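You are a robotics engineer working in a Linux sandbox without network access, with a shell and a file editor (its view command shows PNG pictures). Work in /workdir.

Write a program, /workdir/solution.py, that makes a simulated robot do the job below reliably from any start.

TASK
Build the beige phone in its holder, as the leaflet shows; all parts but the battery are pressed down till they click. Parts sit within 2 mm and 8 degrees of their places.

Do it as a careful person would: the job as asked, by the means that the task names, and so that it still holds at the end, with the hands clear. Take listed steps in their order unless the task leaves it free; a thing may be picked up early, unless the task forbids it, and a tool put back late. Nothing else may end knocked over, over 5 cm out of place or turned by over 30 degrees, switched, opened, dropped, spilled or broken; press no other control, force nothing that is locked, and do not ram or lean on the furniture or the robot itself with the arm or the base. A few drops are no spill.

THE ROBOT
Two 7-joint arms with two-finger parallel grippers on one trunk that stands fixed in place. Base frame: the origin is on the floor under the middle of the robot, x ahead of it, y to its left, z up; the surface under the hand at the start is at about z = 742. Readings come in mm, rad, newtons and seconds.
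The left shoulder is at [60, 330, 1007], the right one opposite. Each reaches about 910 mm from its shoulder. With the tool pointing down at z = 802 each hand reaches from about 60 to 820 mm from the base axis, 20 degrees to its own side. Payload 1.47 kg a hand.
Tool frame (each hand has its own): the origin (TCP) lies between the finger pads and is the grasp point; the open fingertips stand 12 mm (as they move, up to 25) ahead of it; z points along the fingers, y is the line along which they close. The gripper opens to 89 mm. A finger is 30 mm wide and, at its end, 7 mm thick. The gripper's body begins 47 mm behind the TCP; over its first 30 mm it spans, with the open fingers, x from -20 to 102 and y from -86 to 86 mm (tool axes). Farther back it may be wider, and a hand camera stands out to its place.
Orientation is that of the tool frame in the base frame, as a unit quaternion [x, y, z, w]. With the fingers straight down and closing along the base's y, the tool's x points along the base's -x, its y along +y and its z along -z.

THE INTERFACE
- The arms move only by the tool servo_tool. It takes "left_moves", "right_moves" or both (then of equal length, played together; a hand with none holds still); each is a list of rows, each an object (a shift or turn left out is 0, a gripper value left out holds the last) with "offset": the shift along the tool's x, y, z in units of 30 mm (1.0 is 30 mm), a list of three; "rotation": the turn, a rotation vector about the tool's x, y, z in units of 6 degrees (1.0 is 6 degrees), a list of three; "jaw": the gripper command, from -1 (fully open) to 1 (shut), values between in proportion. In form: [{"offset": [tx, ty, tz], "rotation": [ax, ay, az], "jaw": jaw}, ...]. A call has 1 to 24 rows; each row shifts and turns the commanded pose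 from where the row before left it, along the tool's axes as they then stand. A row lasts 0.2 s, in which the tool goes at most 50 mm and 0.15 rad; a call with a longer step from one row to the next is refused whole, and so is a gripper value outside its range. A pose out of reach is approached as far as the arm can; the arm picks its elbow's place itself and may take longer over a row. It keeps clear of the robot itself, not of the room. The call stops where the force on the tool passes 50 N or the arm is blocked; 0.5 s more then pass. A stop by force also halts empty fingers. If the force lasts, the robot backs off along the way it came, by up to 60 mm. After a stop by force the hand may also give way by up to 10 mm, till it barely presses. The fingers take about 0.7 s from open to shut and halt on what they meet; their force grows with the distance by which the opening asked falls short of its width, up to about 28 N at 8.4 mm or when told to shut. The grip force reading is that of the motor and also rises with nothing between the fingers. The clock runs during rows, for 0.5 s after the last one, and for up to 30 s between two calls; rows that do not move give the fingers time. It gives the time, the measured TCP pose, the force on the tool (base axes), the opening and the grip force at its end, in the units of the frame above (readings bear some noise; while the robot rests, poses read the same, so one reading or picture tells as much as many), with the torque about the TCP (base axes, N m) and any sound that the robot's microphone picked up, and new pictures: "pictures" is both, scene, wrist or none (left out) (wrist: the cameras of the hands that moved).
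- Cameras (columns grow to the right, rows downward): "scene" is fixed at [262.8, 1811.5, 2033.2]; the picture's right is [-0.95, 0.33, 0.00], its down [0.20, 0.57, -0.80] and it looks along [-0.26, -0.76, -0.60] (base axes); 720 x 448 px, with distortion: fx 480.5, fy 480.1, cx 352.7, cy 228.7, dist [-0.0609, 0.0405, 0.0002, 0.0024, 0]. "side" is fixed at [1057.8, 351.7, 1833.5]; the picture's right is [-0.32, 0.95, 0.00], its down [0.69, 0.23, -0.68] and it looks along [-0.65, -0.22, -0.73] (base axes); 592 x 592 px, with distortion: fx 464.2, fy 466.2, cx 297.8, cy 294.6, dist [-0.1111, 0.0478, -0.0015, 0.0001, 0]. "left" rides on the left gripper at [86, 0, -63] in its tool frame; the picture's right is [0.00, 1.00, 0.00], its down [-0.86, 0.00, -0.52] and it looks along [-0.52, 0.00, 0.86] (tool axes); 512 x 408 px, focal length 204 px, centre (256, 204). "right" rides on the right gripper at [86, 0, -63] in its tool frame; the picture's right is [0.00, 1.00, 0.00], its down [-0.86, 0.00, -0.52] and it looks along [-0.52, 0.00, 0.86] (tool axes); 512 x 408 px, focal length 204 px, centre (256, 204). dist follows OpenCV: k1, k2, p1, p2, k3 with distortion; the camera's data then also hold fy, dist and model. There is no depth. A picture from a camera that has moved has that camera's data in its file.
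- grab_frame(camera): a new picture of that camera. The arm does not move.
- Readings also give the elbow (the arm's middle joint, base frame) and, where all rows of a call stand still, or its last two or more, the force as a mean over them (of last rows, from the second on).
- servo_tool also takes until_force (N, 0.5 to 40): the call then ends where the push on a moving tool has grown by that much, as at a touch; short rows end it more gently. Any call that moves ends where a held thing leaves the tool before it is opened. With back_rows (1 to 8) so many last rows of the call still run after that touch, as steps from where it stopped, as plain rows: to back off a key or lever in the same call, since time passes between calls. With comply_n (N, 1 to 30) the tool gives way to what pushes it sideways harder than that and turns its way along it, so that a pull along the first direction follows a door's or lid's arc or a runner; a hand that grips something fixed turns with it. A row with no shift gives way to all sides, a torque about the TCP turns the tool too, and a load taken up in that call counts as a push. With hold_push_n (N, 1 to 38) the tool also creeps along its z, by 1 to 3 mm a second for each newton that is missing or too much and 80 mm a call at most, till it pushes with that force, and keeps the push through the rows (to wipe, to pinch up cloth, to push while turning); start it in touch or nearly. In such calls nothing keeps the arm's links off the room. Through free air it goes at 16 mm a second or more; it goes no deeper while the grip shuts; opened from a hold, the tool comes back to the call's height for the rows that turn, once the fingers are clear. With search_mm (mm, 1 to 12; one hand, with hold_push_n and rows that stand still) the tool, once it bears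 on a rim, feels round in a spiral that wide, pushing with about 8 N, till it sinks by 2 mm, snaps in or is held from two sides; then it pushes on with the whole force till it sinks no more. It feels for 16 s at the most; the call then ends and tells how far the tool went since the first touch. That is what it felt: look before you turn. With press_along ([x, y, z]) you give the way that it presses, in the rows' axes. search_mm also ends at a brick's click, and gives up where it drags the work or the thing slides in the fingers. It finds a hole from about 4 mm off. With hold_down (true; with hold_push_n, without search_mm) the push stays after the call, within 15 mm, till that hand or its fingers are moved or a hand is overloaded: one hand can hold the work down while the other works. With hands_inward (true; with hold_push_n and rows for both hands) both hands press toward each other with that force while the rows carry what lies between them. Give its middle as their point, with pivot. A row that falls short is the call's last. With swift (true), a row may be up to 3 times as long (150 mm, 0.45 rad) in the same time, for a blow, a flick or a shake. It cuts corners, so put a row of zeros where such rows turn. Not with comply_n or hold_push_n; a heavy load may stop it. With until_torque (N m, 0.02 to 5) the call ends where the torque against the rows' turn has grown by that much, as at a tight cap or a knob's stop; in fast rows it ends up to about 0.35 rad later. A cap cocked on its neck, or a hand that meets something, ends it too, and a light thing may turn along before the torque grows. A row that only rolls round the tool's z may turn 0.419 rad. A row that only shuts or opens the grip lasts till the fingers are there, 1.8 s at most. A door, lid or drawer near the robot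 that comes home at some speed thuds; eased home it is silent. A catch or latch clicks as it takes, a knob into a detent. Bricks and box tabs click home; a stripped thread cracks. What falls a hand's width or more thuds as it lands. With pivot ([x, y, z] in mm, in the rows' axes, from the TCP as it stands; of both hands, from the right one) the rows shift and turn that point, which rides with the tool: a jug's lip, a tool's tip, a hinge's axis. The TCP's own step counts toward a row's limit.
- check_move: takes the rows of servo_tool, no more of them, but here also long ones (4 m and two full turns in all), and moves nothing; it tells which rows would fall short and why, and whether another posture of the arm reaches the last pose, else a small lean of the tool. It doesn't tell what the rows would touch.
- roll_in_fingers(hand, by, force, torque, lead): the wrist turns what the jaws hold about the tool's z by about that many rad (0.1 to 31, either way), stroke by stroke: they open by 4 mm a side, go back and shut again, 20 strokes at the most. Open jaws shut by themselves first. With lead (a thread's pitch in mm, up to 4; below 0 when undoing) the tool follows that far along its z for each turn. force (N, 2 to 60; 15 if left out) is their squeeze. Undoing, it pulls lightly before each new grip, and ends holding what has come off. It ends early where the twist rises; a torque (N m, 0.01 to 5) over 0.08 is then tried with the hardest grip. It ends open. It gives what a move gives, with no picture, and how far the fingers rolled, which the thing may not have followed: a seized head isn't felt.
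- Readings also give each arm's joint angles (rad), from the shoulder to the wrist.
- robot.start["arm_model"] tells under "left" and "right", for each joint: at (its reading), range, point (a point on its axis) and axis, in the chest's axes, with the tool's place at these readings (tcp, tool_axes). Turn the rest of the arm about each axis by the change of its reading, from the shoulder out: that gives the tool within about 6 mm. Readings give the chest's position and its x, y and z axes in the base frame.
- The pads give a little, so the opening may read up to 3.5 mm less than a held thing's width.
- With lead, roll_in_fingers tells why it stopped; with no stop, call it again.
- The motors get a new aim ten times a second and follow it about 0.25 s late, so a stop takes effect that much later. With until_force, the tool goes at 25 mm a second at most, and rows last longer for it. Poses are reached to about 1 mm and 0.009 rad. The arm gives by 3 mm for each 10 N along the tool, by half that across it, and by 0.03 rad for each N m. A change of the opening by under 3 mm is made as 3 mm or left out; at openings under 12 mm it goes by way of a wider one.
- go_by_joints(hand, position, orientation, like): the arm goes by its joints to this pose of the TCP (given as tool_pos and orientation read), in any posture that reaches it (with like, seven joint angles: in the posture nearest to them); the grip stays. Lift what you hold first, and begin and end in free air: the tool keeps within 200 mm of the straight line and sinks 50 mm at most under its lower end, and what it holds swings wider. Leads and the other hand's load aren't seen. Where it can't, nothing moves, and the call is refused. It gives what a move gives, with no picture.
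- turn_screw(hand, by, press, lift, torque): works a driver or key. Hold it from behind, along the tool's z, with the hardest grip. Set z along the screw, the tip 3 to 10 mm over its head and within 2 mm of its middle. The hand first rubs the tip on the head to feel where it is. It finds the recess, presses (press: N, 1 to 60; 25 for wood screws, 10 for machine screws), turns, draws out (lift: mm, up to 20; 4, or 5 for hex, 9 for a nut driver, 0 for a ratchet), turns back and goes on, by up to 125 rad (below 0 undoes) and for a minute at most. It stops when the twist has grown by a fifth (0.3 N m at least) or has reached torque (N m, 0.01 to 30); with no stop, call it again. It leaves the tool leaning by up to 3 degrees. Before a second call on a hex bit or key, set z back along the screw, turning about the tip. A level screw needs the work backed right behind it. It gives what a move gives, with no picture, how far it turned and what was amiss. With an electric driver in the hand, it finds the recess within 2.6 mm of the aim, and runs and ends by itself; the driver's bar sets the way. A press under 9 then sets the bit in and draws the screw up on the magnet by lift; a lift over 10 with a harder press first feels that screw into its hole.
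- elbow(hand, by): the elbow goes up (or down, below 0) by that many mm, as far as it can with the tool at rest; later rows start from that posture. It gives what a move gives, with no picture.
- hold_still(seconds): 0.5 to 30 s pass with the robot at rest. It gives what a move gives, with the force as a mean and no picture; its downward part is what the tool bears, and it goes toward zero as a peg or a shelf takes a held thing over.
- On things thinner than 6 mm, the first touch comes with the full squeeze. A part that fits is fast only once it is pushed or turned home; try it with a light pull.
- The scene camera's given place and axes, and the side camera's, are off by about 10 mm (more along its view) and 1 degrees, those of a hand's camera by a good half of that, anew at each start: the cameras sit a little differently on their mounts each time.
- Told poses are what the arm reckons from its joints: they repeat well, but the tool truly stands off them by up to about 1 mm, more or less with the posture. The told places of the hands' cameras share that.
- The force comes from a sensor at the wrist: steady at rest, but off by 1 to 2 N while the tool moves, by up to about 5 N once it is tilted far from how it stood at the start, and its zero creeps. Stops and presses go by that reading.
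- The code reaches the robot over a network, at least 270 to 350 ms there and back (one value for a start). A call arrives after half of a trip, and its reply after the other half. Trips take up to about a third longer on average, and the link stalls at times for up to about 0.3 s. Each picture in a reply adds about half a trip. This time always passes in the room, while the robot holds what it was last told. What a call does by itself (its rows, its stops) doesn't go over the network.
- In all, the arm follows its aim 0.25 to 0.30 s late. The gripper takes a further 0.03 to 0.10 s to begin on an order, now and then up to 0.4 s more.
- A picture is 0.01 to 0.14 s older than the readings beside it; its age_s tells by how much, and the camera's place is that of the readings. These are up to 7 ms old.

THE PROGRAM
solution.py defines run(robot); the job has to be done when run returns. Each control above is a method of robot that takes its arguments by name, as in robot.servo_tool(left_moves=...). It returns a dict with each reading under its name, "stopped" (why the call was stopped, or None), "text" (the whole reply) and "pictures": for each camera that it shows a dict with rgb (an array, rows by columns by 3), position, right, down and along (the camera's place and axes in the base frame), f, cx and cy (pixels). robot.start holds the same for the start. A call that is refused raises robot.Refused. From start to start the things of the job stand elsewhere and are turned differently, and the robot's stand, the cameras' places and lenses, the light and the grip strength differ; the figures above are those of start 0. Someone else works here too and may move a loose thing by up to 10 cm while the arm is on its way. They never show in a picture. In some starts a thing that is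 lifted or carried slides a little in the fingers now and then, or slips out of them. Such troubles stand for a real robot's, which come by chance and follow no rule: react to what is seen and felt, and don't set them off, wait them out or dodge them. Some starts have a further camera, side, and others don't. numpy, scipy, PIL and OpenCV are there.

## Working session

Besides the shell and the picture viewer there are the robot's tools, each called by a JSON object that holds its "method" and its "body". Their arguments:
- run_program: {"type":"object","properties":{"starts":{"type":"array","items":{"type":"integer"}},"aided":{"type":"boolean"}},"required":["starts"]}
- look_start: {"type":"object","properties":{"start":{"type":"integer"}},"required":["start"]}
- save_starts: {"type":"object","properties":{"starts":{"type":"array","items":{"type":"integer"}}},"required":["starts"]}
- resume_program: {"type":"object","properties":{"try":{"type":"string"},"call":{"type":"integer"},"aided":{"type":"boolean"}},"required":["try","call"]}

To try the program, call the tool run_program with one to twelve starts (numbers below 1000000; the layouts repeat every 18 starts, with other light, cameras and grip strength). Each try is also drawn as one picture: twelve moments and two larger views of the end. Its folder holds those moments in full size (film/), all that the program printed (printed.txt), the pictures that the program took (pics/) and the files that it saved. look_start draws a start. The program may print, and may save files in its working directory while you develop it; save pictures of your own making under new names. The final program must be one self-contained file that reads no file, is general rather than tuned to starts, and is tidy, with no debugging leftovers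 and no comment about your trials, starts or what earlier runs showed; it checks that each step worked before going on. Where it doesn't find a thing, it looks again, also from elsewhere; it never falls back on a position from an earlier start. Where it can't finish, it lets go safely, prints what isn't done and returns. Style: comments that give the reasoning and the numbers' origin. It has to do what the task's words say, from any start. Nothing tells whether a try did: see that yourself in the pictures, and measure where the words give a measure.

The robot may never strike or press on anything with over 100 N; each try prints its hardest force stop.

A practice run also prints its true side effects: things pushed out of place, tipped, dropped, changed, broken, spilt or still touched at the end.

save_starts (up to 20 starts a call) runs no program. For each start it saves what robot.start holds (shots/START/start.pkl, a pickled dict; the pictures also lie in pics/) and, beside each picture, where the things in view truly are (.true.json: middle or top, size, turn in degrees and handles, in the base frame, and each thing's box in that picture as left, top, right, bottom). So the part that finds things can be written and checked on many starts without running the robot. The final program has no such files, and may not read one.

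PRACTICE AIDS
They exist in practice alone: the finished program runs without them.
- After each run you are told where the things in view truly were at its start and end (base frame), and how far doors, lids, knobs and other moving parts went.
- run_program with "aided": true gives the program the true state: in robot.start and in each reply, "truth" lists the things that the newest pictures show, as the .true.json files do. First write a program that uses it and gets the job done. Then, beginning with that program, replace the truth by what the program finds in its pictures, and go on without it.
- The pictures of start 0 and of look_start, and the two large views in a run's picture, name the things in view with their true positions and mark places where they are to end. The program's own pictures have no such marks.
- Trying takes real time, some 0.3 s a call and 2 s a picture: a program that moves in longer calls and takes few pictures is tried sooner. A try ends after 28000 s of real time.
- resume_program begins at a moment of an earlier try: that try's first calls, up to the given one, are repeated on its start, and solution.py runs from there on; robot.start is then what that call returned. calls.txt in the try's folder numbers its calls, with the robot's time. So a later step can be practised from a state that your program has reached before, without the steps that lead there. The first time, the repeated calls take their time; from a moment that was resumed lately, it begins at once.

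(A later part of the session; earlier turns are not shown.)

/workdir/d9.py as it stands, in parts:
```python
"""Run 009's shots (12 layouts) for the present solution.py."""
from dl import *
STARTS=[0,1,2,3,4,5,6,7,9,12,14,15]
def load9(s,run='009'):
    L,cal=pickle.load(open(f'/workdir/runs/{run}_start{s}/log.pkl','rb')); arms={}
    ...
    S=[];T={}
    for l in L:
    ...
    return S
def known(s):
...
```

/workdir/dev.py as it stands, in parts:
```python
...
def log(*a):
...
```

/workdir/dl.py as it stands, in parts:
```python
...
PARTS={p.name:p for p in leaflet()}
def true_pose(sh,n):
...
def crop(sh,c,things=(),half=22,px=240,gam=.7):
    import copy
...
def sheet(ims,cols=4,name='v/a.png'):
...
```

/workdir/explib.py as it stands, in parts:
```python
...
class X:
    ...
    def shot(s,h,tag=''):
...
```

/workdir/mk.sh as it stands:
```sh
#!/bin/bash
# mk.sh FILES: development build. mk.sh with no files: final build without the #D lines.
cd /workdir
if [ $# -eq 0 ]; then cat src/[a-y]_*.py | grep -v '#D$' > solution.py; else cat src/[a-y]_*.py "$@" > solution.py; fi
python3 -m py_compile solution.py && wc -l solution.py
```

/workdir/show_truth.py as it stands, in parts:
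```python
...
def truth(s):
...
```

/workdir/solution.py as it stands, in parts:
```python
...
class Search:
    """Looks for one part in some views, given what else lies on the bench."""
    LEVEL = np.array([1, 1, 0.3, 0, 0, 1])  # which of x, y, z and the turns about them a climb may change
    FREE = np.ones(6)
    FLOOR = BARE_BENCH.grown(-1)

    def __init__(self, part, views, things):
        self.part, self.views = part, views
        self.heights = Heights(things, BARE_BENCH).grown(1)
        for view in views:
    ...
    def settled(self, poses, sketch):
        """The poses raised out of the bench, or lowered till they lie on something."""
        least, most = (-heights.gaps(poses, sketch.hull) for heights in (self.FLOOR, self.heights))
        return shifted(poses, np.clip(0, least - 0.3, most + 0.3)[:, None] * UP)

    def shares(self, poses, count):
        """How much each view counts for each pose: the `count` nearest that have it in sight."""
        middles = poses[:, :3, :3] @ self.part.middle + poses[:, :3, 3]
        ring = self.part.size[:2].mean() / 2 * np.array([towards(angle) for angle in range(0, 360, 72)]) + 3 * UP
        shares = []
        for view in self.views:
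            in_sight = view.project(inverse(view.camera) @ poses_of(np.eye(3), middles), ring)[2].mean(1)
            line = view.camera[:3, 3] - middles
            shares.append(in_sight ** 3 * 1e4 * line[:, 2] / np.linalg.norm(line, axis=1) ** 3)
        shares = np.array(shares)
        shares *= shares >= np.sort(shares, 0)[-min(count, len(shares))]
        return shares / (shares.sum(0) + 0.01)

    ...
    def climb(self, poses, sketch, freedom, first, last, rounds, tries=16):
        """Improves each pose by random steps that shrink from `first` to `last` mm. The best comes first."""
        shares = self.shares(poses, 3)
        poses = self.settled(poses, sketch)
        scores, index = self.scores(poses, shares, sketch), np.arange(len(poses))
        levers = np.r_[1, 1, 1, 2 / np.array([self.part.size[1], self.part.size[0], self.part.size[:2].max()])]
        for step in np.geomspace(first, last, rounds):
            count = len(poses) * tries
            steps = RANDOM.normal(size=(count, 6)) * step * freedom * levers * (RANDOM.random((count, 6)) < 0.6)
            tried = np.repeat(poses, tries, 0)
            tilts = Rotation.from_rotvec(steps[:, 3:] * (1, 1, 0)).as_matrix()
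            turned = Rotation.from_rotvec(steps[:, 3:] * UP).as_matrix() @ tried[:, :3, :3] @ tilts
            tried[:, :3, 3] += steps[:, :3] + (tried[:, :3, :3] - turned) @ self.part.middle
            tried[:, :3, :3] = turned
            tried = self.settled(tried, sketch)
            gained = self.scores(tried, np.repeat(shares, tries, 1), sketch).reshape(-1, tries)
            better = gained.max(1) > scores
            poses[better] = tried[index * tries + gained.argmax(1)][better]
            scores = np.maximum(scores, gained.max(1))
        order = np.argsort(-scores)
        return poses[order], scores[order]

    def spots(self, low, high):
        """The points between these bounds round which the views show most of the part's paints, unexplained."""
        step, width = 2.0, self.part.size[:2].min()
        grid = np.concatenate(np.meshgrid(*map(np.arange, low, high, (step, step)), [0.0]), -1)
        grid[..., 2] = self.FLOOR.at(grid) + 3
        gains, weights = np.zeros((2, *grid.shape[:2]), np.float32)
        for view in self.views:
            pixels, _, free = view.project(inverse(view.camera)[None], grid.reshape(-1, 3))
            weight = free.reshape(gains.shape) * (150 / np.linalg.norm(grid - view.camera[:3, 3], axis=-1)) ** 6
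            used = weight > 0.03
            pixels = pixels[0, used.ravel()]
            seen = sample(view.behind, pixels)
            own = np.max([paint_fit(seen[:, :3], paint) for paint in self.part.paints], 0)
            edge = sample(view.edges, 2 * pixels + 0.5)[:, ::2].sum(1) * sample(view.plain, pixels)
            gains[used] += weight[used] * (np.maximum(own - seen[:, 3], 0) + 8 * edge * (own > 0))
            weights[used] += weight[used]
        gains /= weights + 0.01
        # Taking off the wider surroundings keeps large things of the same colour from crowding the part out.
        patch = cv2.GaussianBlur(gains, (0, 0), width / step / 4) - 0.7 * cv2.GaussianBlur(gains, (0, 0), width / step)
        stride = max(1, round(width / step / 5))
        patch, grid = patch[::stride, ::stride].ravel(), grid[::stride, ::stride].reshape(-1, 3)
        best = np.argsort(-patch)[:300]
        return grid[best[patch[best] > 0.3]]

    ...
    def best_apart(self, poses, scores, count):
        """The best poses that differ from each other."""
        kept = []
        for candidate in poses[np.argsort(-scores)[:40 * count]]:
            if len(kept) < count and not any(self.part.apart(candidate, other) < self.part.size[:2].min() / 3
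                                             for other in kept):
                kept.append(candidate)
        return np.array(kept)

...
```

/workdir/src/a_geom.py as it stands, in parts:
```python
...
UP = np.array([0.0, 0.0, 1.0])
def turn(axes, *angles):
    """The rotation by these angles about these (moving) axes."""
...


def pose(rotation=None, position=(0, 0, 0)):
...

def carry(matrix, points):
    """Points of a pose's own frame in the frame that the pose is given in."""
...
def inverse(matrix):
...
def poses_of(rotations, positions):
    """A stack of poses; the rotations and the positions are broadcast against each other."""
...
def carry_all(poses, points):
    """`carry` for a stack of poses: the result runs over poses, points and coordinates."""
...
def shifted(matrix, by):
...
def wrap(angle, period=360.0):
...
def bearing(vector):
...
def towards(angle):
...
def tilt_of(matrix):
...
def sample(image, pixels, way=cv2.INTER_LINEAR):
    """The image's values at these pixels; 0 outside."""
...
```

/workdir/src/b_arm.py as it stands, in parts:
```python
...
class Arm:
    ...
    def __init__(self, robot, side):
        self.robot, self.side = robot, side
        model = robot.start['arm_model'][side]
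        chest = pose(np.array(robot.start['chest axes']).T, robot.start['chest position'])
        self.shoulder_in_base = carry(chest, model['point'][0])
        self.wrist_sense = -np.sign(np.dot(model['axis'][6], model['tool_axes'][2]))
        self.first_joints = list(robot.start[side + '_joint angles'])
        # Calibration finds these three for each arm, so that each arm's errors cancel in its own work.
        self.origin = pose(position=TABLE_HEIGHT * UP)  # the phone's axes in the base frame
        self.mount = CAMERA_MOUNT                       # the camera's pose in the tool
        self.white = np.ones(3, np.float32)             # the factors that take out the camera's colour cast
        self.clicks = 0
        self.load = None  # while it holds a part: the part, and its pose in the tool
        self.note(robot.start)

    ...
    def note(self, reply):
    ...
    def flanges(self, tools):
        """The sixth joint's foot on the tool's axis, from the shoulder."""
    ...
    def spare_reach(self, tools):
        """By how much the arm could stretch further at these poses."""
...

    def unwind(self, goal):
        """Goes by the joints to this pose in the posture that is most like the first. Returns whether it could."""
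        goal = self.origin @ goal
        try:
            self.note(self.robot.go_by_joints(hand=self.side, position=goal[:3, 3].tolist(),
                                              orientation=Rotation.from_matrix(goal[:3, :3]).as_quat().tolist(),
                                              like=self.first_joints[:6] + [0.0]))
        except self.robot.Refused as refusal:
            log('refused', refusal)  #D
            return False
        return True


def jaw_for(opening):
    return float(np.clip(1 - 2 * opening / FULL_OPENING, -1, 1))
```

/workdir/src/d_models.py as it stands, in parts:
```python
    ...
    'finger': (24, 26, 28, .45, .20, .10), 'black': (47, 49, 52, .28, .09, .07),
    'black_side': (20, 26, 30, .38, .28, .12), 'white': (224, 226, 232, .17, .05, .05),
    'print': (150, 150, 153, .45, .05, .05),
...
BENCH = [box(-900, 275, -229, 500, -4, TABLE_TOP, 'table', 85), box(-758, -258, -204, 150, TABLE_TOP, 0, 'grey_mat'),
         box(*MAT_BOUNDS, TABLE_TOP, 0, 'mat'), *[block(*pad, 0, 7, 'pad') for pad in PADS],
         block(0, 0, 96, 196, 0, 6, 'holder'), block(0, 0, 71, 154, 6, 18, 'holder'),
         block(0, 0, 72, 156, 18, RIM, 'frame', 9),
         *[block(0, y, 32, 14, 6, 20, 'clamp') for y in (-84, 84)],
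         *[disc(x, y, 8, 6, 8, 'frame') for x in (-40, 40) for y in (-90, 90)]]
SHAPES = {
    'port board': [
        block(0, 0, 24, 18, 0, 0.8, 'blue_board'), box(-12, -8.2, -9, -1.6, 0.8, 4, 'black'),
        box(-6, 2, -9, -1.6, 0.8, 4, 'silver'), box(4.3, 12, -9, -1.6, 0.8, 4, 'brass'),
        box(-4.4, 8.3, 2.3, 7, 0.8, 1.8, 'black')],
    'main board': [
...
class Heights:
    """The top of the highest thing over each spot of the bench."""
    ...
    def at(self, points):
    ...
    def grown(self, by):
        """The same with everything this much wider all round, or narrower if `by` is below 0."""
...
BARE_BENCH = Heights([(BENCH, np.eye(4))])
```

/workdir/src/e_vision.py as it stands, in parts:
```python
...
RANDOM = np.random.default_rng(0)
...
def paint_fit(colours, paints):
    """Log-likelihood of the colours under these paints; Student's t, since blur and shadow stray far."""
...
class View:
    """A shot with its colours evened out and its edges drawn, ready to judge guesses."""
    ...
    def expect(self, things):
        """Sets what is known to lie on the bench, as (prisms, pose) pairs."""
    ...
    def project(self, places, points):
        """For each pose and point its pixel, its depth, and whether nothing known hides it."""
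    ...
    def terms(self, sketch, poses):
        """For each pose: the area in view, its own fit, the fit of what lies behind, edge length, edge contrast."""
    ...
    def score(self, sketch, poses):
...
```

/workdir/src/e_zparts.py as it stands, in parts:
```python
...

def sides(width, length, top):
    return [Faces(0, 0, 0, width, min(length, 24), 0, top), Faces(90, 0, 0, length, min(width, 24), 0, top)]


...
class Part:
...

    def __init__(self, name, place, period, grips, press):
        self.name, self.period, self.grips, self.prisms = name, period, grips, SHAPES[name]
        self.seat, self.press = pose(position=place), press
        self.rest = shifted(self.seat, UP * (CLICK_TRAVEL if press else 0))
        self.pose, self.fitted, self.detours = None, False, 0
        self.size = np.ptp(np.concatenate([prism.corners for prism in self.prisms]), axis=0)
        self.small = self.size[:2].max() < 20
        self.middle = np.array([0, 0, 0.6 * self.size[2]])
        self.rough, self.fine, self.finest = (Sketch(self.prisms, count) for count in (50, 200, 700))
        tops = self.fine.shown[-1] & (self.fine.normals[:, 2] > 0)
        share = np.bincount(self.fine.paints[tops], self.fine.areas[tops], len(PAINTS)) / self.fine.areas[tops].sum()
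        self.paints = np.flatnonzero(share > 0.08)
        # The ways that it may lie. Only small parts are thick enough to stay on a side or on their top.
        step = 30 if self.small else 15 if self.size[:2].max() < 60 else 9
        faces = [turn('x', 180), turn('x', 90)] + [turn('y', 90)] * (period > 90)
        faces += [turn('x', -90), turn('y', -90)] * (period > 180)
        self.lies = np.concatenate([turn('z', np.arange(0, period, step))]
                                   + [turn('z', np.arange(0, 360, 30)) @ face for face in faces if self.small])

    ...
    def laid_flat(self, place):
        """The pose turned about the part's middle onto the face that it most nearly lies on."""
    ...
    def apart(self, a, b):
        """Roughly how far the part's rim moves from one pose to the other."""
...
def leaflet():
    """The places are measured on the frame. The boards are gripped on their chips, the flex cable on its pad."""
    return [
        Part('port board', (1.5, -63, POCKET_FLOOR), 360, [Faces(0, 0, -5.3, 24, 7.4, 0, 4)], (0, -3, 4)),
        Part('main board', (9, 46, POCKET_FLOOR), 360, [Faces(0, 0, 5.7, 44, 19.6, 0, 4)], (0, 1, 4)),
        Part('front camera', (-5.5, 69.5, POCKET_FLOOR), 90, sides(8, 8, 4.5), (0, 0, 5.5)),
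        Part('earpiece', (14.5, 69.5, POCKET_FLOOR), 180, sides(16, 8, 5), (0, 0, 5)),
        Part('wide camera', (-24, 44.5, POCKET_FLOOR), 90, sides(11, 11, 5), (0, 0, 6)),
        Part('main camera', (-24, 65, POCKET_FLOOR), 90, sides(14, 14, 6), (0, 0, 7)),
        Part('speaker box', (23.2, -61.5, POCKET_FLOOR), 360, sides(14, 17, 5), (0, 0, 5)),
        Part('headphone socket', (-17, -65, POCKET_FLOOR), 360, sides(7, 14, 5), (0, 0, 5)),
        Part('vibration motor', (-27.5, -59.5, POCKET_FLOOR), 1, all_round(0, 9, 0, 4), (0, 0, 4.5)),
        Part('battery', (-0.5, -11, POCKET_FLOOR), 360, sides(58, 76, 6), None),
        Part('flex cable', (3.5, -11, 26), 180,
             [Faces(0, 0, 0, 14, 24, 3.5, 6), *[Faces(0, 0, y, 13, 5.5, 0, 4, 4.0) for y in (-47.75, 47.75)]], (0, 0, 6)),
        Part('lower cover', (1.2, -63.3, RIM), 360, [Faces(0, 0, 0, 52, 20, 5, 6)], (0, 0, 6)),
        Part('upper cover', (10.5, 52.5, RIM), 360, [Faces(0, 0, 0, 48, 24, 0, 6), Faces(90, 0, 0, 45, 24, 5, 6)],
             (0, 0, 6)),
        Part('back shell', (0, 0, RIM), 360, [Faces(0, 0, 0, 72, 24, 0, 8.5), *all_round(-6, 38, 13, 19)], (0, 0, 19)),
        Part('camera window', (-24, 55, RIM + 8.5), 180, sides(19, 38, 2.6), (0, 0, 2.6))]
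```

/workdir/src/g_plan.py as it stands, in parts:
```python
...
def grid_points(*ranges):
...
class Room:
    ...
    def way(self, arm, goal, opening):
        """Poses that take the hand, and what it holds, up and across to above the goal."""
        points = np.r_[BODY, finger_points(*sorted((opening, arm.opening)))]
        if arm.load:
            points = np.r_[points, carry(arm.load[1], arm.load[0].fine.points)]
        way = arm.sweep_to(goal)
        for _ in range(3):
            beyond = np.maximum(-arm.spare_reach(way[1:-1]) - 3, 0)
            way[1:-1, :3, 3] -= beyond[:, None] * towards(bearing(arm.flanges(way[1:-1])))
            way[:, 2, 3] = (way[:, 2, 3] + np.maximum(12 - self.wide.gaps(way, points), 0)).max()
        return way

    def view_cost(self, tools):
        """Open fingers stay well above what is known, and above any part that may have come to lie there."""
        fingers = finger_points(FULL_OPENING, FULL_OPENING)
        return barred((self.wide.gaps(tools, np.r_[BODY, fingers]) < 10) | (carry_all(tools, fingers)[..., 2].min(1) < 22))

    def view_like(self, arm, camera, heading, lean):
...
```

View /workdir/v/a.png

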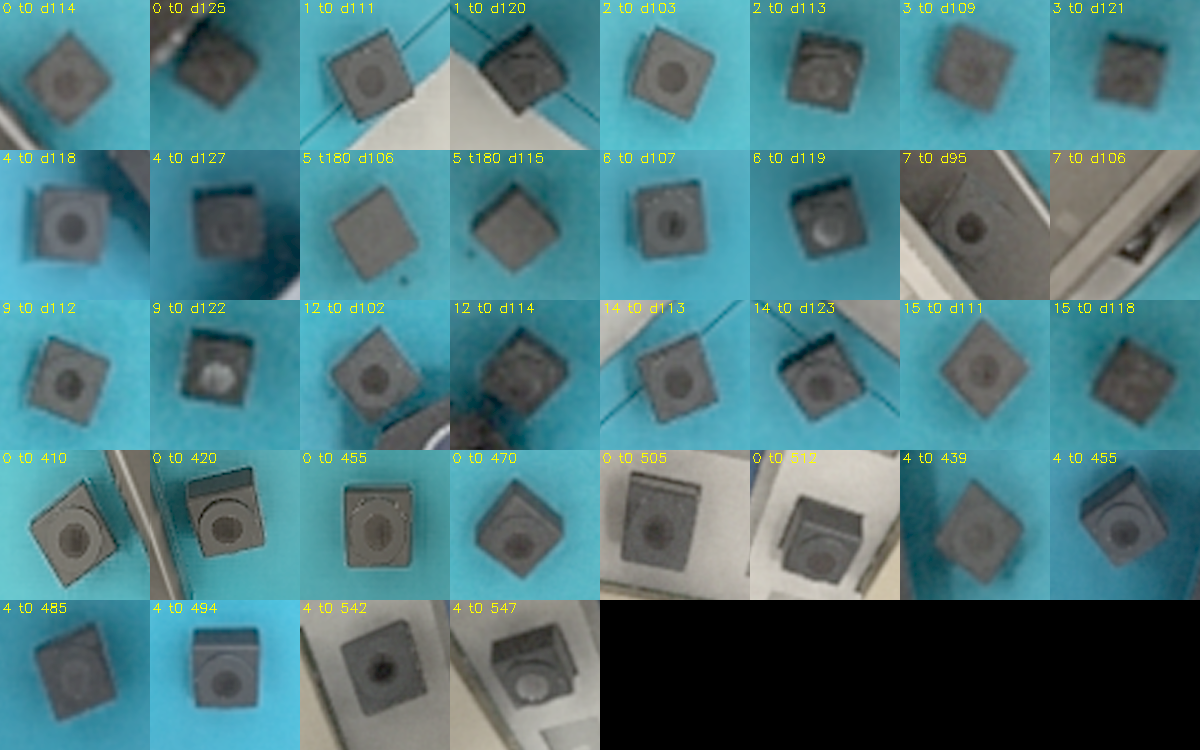

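```bash
cd /workdir; cp -r src old/src_017; python3 - <<'E'
import re
def sub(f,a,b,n=1):
    s=open(f).read(); assert a in s,(f,a[:50]); open(f,'w').write(s.replace(a,b,n))
# ---- arm
f='src/b_arm.py'
sub(f,"""        self.wrist_sense = -np.sign(np.dot(model['axis'][6], model['tool_axes'][2]))
        self.first_joints = list(robot.start[side + '_joint angles'])
""","""        self.shoulder_sense = np.sign(model['axis'][0][2])  # the two arms mirror each other
        self.wrist_sense = -np.sign(np.dot(model['axis'][6], model['tool_axes'][2]))
""")
s=open(f).read(); i=s.index("    def unwind(self, goal):"); j=s.index("def jaw_for")
open(f,'w').write(s[:i]+'''    def raise_elbow(self):
        """The elbow drifts aside as the hand turns, which uses up the range of the first and the last joint."""
        if abs(self.joints[2]) > 40 and self.joints[1] > 0:
            before = self.joints  #D
            try:
                self.note(self.robot.elbow(hand=self.side, by=150))
            except self.robot.Refused:
                pass  # it is as high as it goes
            log('elbow', self.side, before.round(), self.joints.round())  #D

    def unwind(self, goal):
        """Goes by the joints to this pose, with the elbow up and the wrist straight, if there is a way."""
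        goal = self.origin @ goal
        like = [self.shoulder_sense * bearing(goal[:3, 3] - self.shoulder_in_base), 20, 0, 110, 0, 55, 0]
        try:
            self.note(self.robot.go_by_joints(hand=self.side, position=goal[:3, 3].tolist(),
                                              orientation=Rotation.from_matrix(goal[:3, :3]).as_quat().tolist(),
                                              like=np.radians(like).tolist()))
        except self.robot.Refused:
            log('refused')  #D
            pass  # the straight moves that follow may still get there
        log('unwind', self.side, self.joints.round())  #D


'''+s[j:])
# ---- way
f='src/g_plan.py'
sub(f,"""        for _ in range(3):
            beyond = np.maximum(-arm.spare_reach(way[1:-1]) - 3, 0)
            way[1:-1, :3, 3] -= beyond[:, None] * towards(bearing(arm.flanges(way[1:-1])))
            way[:, 2, 3] = (way[:, 2, 3] + np.maximum(12 - self.wide.gaps(way, points), 0)).max()
        return way
""","""        for _ in range(3):
            beyond = np.maximum(-arm.spare_reach(way[1:-1]) - 3, 0)
            way[1:-1, :3, 3] -= beyond[:, None] * towards(bearing(arm.flanges(way[1:-1])))
            # It passes 12 mm over what is known, and over any part that may have come to lie in the way.
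            gaps = np.minimum(self.wide.gaps(way, points), carry_all(way, points)[..., 2].min(1) - 16)
            needed = way[:, 2, 3] + 12 - gaps
            # Humps only: it never dips between two things that it has to clear.
            humps = np.minimum(np.maximum.accumulate(needed), np.maximum.accumulate(needed[::-1])[::-1])
            way[:, 2, 3] = np.maximum(way[:, 2, 3], cv2.dilate(humps, np.ones(3)).ravel())
        return way
""")
sub('src/d_models.py',"'white': (224, 226, 232, .17, .05, .05)","'white': (212, 214, 219, .21, .05, .05)")
E
cat > src/f_search.py <<'E'
class Search:
    """Looks for one part in some views, given what else lies on the bench."""
    LEVEL = np.array([1, 1, 0.3, 0, 0, 1])  # which of x, y, z and the turns about them a climb may change
    FREE = np.ones(6)
    FLOOR = BARE_BENCH.grown(-1)
    LEANS = Rotation.from_rotvec([towards(way) * tilt for way in range(0, 360, 30) for tilt in (15, 30, 45)],
                                 degrees=True).as_matrix()

    def __init__(self, part, views, things):
        self.part, self.views = part, views
        self.heights = Heights(things, BARE_BENCH).grown(1)
        self.coarse = max(1.5, part.size[:2].min() / 8)
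        for view in views:
            view.expect(things)

    def settled(self, poses, sketch):
        """The poses raised out of the bench, or lowered till they lie on something."""
        least, most = (-heights.gaps(poses, sketch.hull) for heights in (self.FLOOR, self.heights))
        return shifted(poses, np.clip(0, least - 0.3, most + 0.3)[:, None] * UP)

    def shares(self, poses, count):
        """How much each view counts for each pose: the `count` nearest that have it in sight."""
        middles = poses[:, :3, :3] @ self.part.middle + poses[:, :3, 3]
        ring = self.part.size[:2].mean() / 2 * towards(np.arange(0, 360, 72)) + 3 * UP
        shares = []
        for view in self.views:
            in_sight = view.project(inverse(view.camera) @ poses_of(np.eye(3), middles), ring)[2].mean(1)
            line = view.camera[:3, 3] - middles
            shares.append(in_sight ** 3 * 1e4 * line[:, 2] / np.linalg.norm(line, axis=1) ** 3)
        shares = np.array(shares)
        shares *= shares >= np.sort(shares, 0)[-min(count, len(shares))]
        return shares / (shares.sum(0) + 0.01)

    def scores(self, poses, shares, sketch):
        """The scores for each mm2 of the part's outline, so that they mean much the same for all parts."""
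        total = np.zeros(len(poses))
        for view, share in zip(self.views, shares):
            for chunk in np.array_split(np.flatnonzero(share > 0), 1 + np.count_nonzero(share) // 2000):
                if len(chunk):
                    total[chunk] += share[chunk] * view.score(sketch, poses[chunk])
        return total / self.part.area

    def climb(self, poses, sketch, freedom, first, last, rounds, tries=16):
        """Improves each pose by random steps that shrink from `first` to `last` mm. The best comes first."""
        poses = self.settled(np.array(poses), sketch)
        shares = self.shares(poses, 3)
        scores, index = self.scores(poses, shares, sketch), np.arange(len(poses))
        levers = np.r_[1, 1, 1, 2 / np.array([self.part.size[1], self.part.size[0], self.part.size[:2].max()])]
        for step in np.geomspace(first, last, rounds):
            count = len(poses) * tries
            steps = RANDOM.normal(size=(count, 6)) * step * freedom * levers * (RANDOM.random((count, 6)) < 0.6)
            tried = np.repeat(poses, tries, 0)
            tilts = Rotation.from_rotvec(steps[:, 3:] * (1, 1, 0)).as_matrix()
            turned = Rotation.from_rotvec(steps[:, 3:] * UP).as_matrix() @ tried[:, :3, :3] @ tilts
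            tried[:, :3, 3] += steps[:, :3] + (tried[:, :3, :3] - turned) @ self.part.middle
            tried[:, :3, :3] = turned
            tried = self.settled(tried, sketch)
            gained = self.scores(tried, np.repeat(shares, tries, 1), sketch).reshape(-1, tries)
            better = gained.max(1) > scores
            poses[better] = tried[index * tries + gained.argmax(1)][better]
            scores = np.maximum(scores, gained.max(1))
        order = np.argsort(-scores)
        return poses[order], scores[order]

    def spots(self, low, high, ruled_out):
        """The points between these bounds round which the views show most of the part's paints, unexplained."""
        step, width = 2.0, self.part.size[:2].min()
        grid = np.concatenate(np.meshgrid(*map(np.arange, low, high, (step, step)), [0.0]), -1)
        grid[..., 2] = self.heights.at(grid) + 3
        gains, weights = np.zeros((2, *grid.shape[:2]), np.float32)
        for view in self.views:
            pixels, _, free = view.project(inverse(view.camera)[None], grid.reshape(-1, 3))
            weight = free.reshape(gains.shape) * (150 / np.linalg.norm(grid - view.camera[:3, 3], axis=-1)) ** 6
            used = weight > 0.03
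            pixels = pixels[0, used.ravel()]
            seen = sample(view.behind, pixels)
            own = np.max([paint_fit(seen[:, :3], paint) for paint in self.part.paints], 0)
            edge = sample(view.edges, 2 * pixels + 0.5)[:, ::2].sum(1) * sample(view.plain, pixels)
            gains[used] += weight[used] * (np.maximum(own - seen[:, 3], 0) + 8 * edge * (own > 0))
            weights[used] += weight[used]
        gains /= weights + 0.01
        # Taking off the wider surroundings, and sharpening the peaks, keeps large things from crowding the part out.
        patch = cv2.GaussianBlur(gains, (0, 0), width / step / 4) - 0.7 * cv2.GaussianBlur(gains, (0, 0), width / step)
        patch = 2 * patch - cv2.dilate(patch, np.ones((int(width / step) | 1,) * 2))
        for place in ruled_out:
            patch[np.linalg.norm(grid[..., :2] - place[:2, 3], axis=-1) < 20] = 0
        stride = max(1, round(width / step / 5))
        patch, grid = patch[::stride, ::stride].ravel(), grid[::stride, ::stride].reshape(-1, 3)
        best = np.argsort(-patch)[:300]
        return grid[best[patch[best] > 0.2]]

    def guesses(self, spots, turns):
        return poses_of(turns, spots[:, None] - turns @ self.part.middle)

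    def best_apart(self, poses, scores, count):
        """The best poses that differ from each other."""
        kept, least = [], self.part.size[:2].min() / 3
        for candidate in poses[np.argsort(-scores)[:40 * count]]:
            if len(kept) < count and all(self.part.apart(candidate, other) > least for other in kept):
                kept.append(candidate)
        return np.array(kept)

    def polish(self, level, leaning):
        """The best of these level and these leaning poses, fitted finely, and its score."""
        part = self.part
        leaning = self.climb(leaning, part.fine, self.FREE, 1.0, 0.15, 16, 24)[0][0]
        # The free climb often ends level too, and nearer to the truth.
        level, level_scores = self.climb([*level, part.laid_flat(leaning)], part.finest, self.LEVEL, 0.5, 0.1, 10)
        leaning, leaning_scores = self.climb([leaning], part.finest, self.FREE, 0.5, 0.1, 14, 24)
        if leaning_scores[0] > level_scores[0] + 2 * part.size[:2].sum() / part.area:  # by chance it gains less
            return Find(leaning[0], leaning_scores[0])
        return Find(level[0], level_scores[0])

    def near(self, place):
        """The best fit close to this pose."""
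        part = self.part
        level = self.climb([part.laid_flat(place)] * 3, part.fine, self.LEVEL, 1.2, 0.15, 12)[0]
        return self.polish(level[:1], [place, level[0]])

    def within(self, low, high, ruled_out=()):
        """The best fit between these bounds, lying in any way."""
        part, spots = self.part, self.spots(low, high, ruled_out)
        if not len(spots):
            return NOT_FOUND
        poses = self.settled(self.guesses(spots, part.lies), part.rough)
        poses = self.best_apart(poses, self.scores(poses, self.shares(poses, 2), part.rough), 24)
        poses = self.best_apart(*self.climb(poses, part.rough, self.LEVEL, self.coarse, 0.7, 8), 6)
        level = self.climb(poses, part.fine, self.LEVEL, 0.8, 0.15, 10)[0]
        # A part may also lean on something, any way round.
        poses = np.concatenate([self.guesses(carry(each, [part.middle]), self.LEANS @ each[:3, :3]) for each in level[:4]])
        poses = np.r_[level[:2], self.climb(poses, part.rough, self.LEVEL, self.coarse, 1.0, 2, 8)[0][:14]]
        return self.polish(level[:2], self.climb(poses, part.rough, self.FREE, self.coarse, 0.6, 10)[0][:4])

    def mark_contrast(self, place):
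        """By how much the part's mark differs in lightness from the ring round it, in the view that shows it best."""
        x, y, radius = self.part.mark[:3]
        ring = towards(np.arange(0, 360, 20))
        points = (x, y, self.part.size[2]) + radius * np.concatenate([share * ring for share in (0.3, 0.6, 1.3, 1.55)])
        contrasts = [0.0]
        for view in self.views:
            camera = inverse(place) @ view.camera
            pixels, _, free = view.project(inverse(camera)[None], points)
            if camera[2, 3] > 0.5 * np.linalg.norm(camera[:3, 3]) and free.all():
                inner, outer = sample(view.colours, pixels)[..., 0].reshape(2, -1)
                contrasts.append(abs(inner.mean() - np.median(outer)))
        return max(contrasts)

    def by_its_mark(self, find):
        """Some parts look much the same turned over or round. Then only a small mark tells which way they lie."""
        part = self.part
        if part.mark is None or find.pose is None or abs(find.pose[2, 2]) < 0.7:
            return find
        twin = find.pose @ pose(None, part.middle) @ pose(turn(part.mark.axis, 180)) @ pose(None, -part.middle)
        both = [find.pose, self.climb([twin], part.finest, self.LEVEL, 0.5, 0.1, 12)[0][0]]
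        # No mark in sight speaks for the side that would not show one.
        contrasts = [self.mark_contrast(each) if each[2, 2] > 0 else part.mark.least for each in both]
        self.debug = contrasts  #D
        return find._replace(pose=both[contrasts[1] > contrasts[0] and max(contrasts) >= part.mark.least])


E
python3 - <<'E'
def sub(f,a,b,n=1):
    s=open(f).read(); assert a in s,(f,a[:50]); open(f,'w').write(s.replace(a,b,n))
f='/workdir/src/e_zparts.py'
sub(f,'''def sides(''','''# A round patch on a part's top, the axis about which the part could be taken for turned, and the patch's least contrast.
Mark = namedtuple('Mark', 'x y radius axis least')
Find = namedtuple('Find', 'pose score')
NOT_FOUND = Find(None, -np.inf)


def sides(''')
sub(f,"def __init__(self, name, place, period, grips, press):","def __init__(self, name, place, period, grips, press, mark=None):")
sub(f,"self.seat, self.press = pose(position=place), press","self.seat, self.press, self.mark = pose(position=place), press, mark")
sub(f,"        self.small = self.size[:2].max() < 20\n","        self.area, self.small = self.size[:2].prod(), self.size[:2].max() < 20\n")
sub(f,"sides(8, 8, 4.5), (0, 0, 5.5))","sides(8, 8, 4.5), (0, 0, 5.5), Mark(0, 0, 1.9, 'x', 0.04))")
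sub(f,"sides(58, 76, 6), None)","sides(58, 76, 6), None, Mark(17.5, 28.5, 4.5, 'z', 0.1))")
E
./mk.sh dev.py
cat > t24.py <<'E'
"""close looks of run 009: true part (hint = known pose), marks"""
from d9 import *
names=sys.argv[2].split(',') if len(sys.argv)>2 else list(PARTS)
for s in (STARTS if sys.argv[1]=='all' else map(int,sys.argv[1].split(','))):
    S=load9(s); K=known(s); out=[]
    for n in names:
        p=PARTS[n]; V=[View(x) for x in S if x.tag==n][:2]
        if not V: continue
        se=Search(p,V,[(SHAPES[m],P) for m,P in K.items() if m!=n]); c=carry(K[n],p.middle)[:2]; t0=time.time()
        f=se.within(c-25,c+25); se.debug=None; g=se.by_its_mark(f); t=V[-1].shot.truth[n]
        if g.pose is None: out.append(f'{n}: none'); continue
        T=inverse(V[0].shot.arm.origin)@pose(turn('z',t['yaw']),t['centre'])
        e=np.linalg.norm((carry(g.pose,(0,0,p.size[2]/2))-T[:3,3])[:2]); yaw=wrap(bearing(g.pose[:3,0])-bearing(T[:3,0]),p.period)
        out.append(f"{n[:7]} {g.score:.1f} e{e:.1f} y{yaw:.0f} t{tilt_of(g.pose):.0f}/{t['tilt']}"+(f" mark {se.debug[0]:.2f} {se.debug[1]:.2f}" if se.debug else ''))
    print(s,' | '.join(out),flush=True)
E
export OMP_NUM_THREADS=1 OPENBLAS_NUM_THREADS=1; time python3 t24.py all "front camera,battery"
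```

```text
1736 solution.pyTraceback (most recent call last):
  File "/workdir/t24.py", line 10, in <module>
    f=se.within(c-25,c+25); se.debug=None; g=se.by_its_mark(f); t=V[-1].shot.truth[n]
                                             ~~~~~~~~~~~~~~^^^
  File "solution.py", line 956, in by_its_mark
    return find._replace(pose=both[contrasts[1] > contrasts[0] and max(contrasts) >= part.mark.least])
                              ~~~~^^^^^^^^^^^^^^^^^^^^^^^^^^^^^^^^^^^^^^^^^^^^^^^^^^^^^^^^^^^^^^^^^^^
TypeError: list indices must be integers or slices, not numpy.bool

real	0m5.988s
user	0m4.755s
sys	0m1.053s
```

```bash
cd /workdir; python3 - <<'E'
def sub(f,a,b,n=1):
    s=open(f).read(); assert a in s,(f,a[:50]); open(f,'w').write(s.replace(a,b,n))
sub('src/f_search.py',"""        return find._replace(pose=both[contrasts[1] > contrasts[0] and max(contrasts) >= part.mark.least])""",
"""        return find._replace(pose=both[1]) if contrasts[1] > contrasts[0] and contrasts[1] >= part.mark.least else find""")
E
./mk.sh dev.py; export OMP_NUM_THREADS=1 OPENBLAS_NUM_THREADS=1; time python3 t24.py all "front camera,battery"
```

```text
1736 solution.py
0 front c 5.7 e1.2 y0 t0/0 mark 0.24 0.04 | battery 6.3 e1.7 y-0 t0/0 mark 0.56 0.03
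1 front c 6.1 e0.4 y-0 t0/0 mark 0.24 0.04 | battery 7.1 e0.2 y-0 t0/0 mark 0.46 0.02
2 front c 6.7 e0.3 y1 t0/0 mark 0.04 0.39 | battery 6.7 e1.5 y0 t0/0 mark 0.31 0.02
3 front c 5.4 e0.7 y1 t0/0 mark 0.20 0.04 | battery 7.0 e0.7 y0 t0/0 mark 0.33 0.04
4 front c 6.5 e0.3 y-1 t0/0 mark 0.04 0.52 | battery 7.0 e0.5 y0 t0/0 mark 0.37 0.03
5 front c 7.0 e1.1 y0 t180/180 mark 0.04 0.02 | battery 7.3 e0.8 y0 t0/0 mark 0.38 0.03
6 front c 6.1 e0.7 y-1 t0/0 mark 0.47 0.04 | battery 7.0 e0.6 y0 t0/0 mark 0.41 0.04
7 front c 0.6 e6.1 y-13 t180/0 mark 0.04 0.03 | battery 6.9 e0.6 y0 t0/0 mark 0.38 0.00
9 front c 6.2 e1.1 y-0 t0/0 mark 0.72 0.04 | battery 7.0 e1.7 y-0 t0/0 mark 0.40 0.02
12 front c 6.5 e0.1 y-2 t0/0 mark 0.55 0.04 | battery 6.7 e0.9 y0 t0/0 mark 0.38 0.03
14 front c 6.5 e0.8 y0 t0/0 mark 0.04 0.43 | battery 6.8 e0.6 y0 t0/0 mark 0.46 0.01
15 front c 6.5 e1.3 y-0 t0/0 mark 0.04 0.33 | battery 7.4 e0.5 y0 t0/0 mark 0.29 0.01
real	0m23.112s
user	0m21.682s
sys	0m1.199s
```

```bash
cd /workdir; export OMP_NUM_THREADS=1 OPENBLAS_NUM_THREADS=1; sed -i "s/Mark(0, 0, 1.9, 'x', 0.04)/Mark(0, 0, 1.9, 'x', 0.08)/" src/e_zparts.py; ./mk.sh dev.py; cat > t25.py <<'E'
from d9 import *
S=load9(7); n='front camera'; p=PARTS[n]; K=known(7)
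sh=[x for x in S if x.tag==n]; T=true_pose(sh[-1],n); print(T[:3,3],bearing(T[:3,0]),sh[-1].truth[n])
c=carry(T,p.middle)
near=sorted(S,key=lambda x:np.linalg.norm(x.camera[:3,3]-c))
ims=[]
for x in near:
    v=View(x); v.expect([]); px,_,fr=v.project(inverse(v.camera)[None],c[None]+3*UP)
    if not fr.all(): continue
    se=Search(p,[v],[(SHAPES[m],P) for m,P in K.items() if m!=n]); f=se.near(T)
    print(x.tag,(x.camera[:3,3]-c).round(),round(f.score,1),f.pose[:3,3]-T[:3,3],round(se.mark_contrast(f.pose),2))
    ims.append(crop(x,c,(),25,300,.55))
    if len(ims)==12: break
sheet(ims,4)
E
python3 t25.py
```

```text
1736 solution.py
[38.8 39.5  7.7] 102.92015772593653 {'name': 'front camera', 'centre': [633.0, 33.0, 753.0], 'size': [8.0, 8.0, 6.0], 'yaw': -32.0, 'tilt': 0, 'foot_top_z': [750.0, 755.0]}
front camera [ 9. 12. 93.] 0.3 [ 3.6  0.1 -2. ] 0.01
cal [ 24. -34. 109.] 0.5 [ 1.1 -2.  15.6] 0.17
cal [ 12.   4. 118.] 0.3 [ 2.8 -0.1 -1.5] 0.04
cal [-10.  30. 117.] -0.9 [ 0.6 -1.1 17.6] 0.09
cal [ 12. -70. 107.] -0.5 [ 0.3  1.5 -0.9] 0.12
cal [ -7. -32. 138.] -0.4 [ 0.9 -3.2 16. ] 0.07
port board [ -8. 128.  89.] -0.1 [ 0.3 -1.1  2.7] 0.0
main board [ 69. 121.  83.] 1.8 [ 3.1 -2.6 14. ] 0.0
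main board [ 29. 153.  84.] 0.5 [-0.  -3.4 -1.7] 0.0
survey [135.  90. 111.] 2.8 [ 4.2  0.9 14.5] 0.0
```

View /workdir/v/a.png

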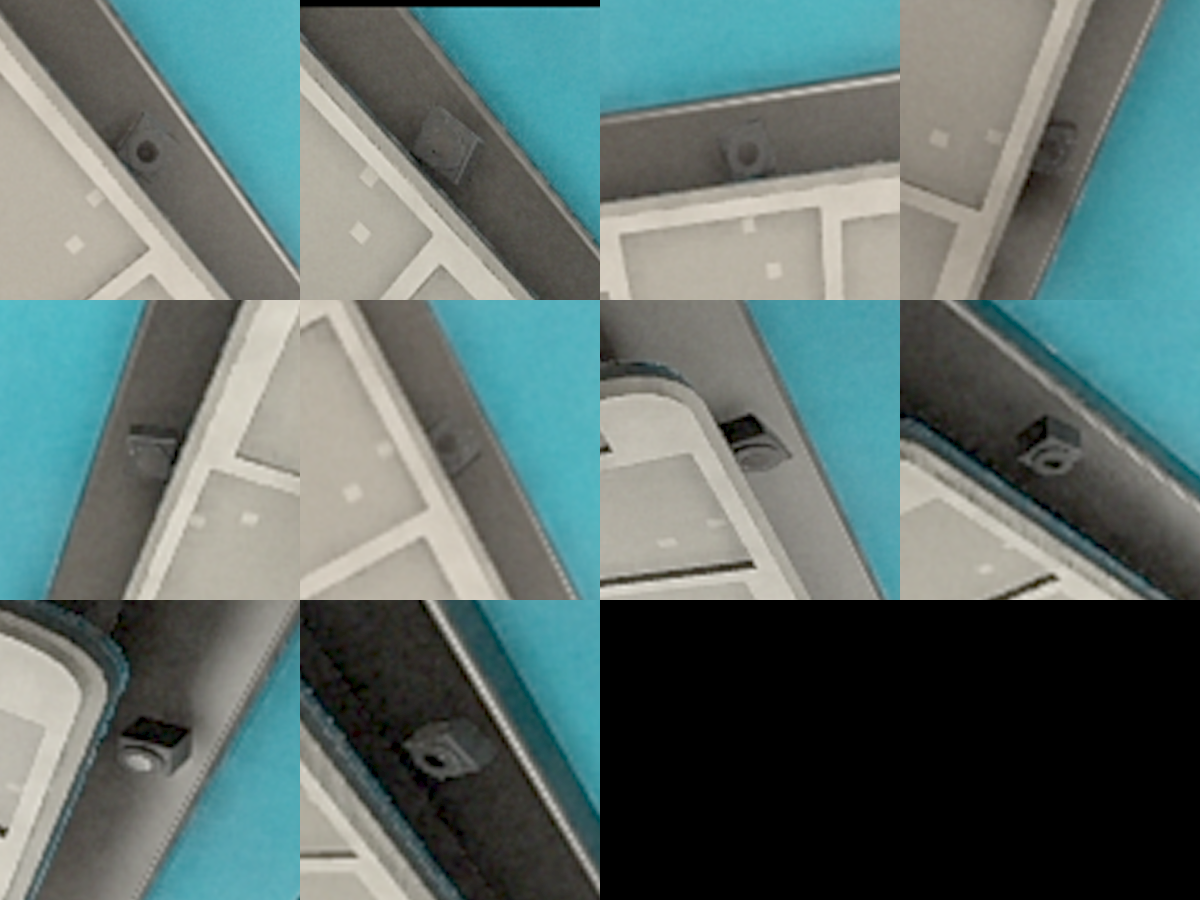

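```bash
cd /workdir; export OMP_NUM_THREADS=1 OPENBLAS_NUM_THREADS=1; cat > t26.py <<'E'
from d9 import *
S=load9(7); n='front camera'; p=PARTS[n]; K=known(7)
sh=[x for x in S if x.tag==n]; T=true_pose(sh[-1],n); c=carry(T,p.middle)
th=[(SHAPES[m],P) for m,P in K.items() if m!=n]
near=sorted(S,key=lambda x:np.linalg.norm(x.camera[:3,3]-c))[:22]
V=[View(x) for x in near]
for v in V: v.expect([])
V=[v for v in V if v.project(inverse(v.camera)[None],c[None]+3*UP)[2].all()]
se=Search(p,V,th)
G=poses_of(turn('z',np.arange(0,90,6))[:,None],grid_points(np.arange(38,46,.5),np.arange(36,44,.5),[6])[None])
sc=np.array([v.score(p.fine,G)/p.area for v in V]); b=sc.sum(0).argmax(); P=G[b]; print(P[:3,3],bearing(P[:3,0]),sc[:,b])
for v in V: print(v.shot.tag,(v.camera[:3,3]-c).round(),(v.terms(p.fine,P[None])[:,0]).round(), round(Search(p,[v],th).mark_contrast(P),2))
sheet([crop(v.shot,c,[(BENCH,np.eye(4)),(p.prisms,P)],25,300,.55) for v in V],4)
for name,W in (('all',V),('survey',[View(x) for x in S if x.tag=='survey']),('cal',[View(x) for x in S if x.tag=='cal'])):
    se=Search(p,W,th); sp=se.spots((-55,-105),(55,105),()); d=np.linalg.norm(sp[:,:2]-P[:2,3],axis=1)
    f=se.within((-55,-105),(55,105)); print(name,len(sp),np.flatnonzero(d<3)[:3],f.pose[:3,3],f.score,se.near(P).score)
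E
python3 t26.py
```

```text
[38.5 39.5  6. ] 12.0 [-0.1 -1.3 -0.  -0.3 -1.3 -0.7 -0.5 -1.2]
front camera [ 9. 12. 93.] [ 55. 145. 147.  67.  13.] 0.75
cal [ 24. -34. 109.] [ 66. 148. 178.  84.   8.] 0.03
cal [ 12.   4. 118.] [ 55. 165. 159.  69.  12.] 0.34
cal [-10.  30. 117.] [42. 54. 90. 39. 10.] 0.0
cal [ 12. -70. 107.] [ 63.  90. 147.  58.   7.] 0.0
cal [ -7. -32. 138.] [ 50. 116. 143.  47.   7.] 0.0
port board [ -8. 128.  89.] [46. 12. 52. 54. 12.] 0.0
main board [ 69. 121.  83.] [70. 21. 81. 68. 11.] 0.09
all 300 [ 49 118 151] [42.5 40.5 11.3] 0.25087426600959284 -0.1410112210235066
survey 300 [ 57 207 248] [ 6.  95.2 12.2] 0.9712812904646877 -4.544057019994524
cal 300 [ 32  46 170] [41.1 40.2  9.8] 0.020451148786080064 -0.5587407014270579
```

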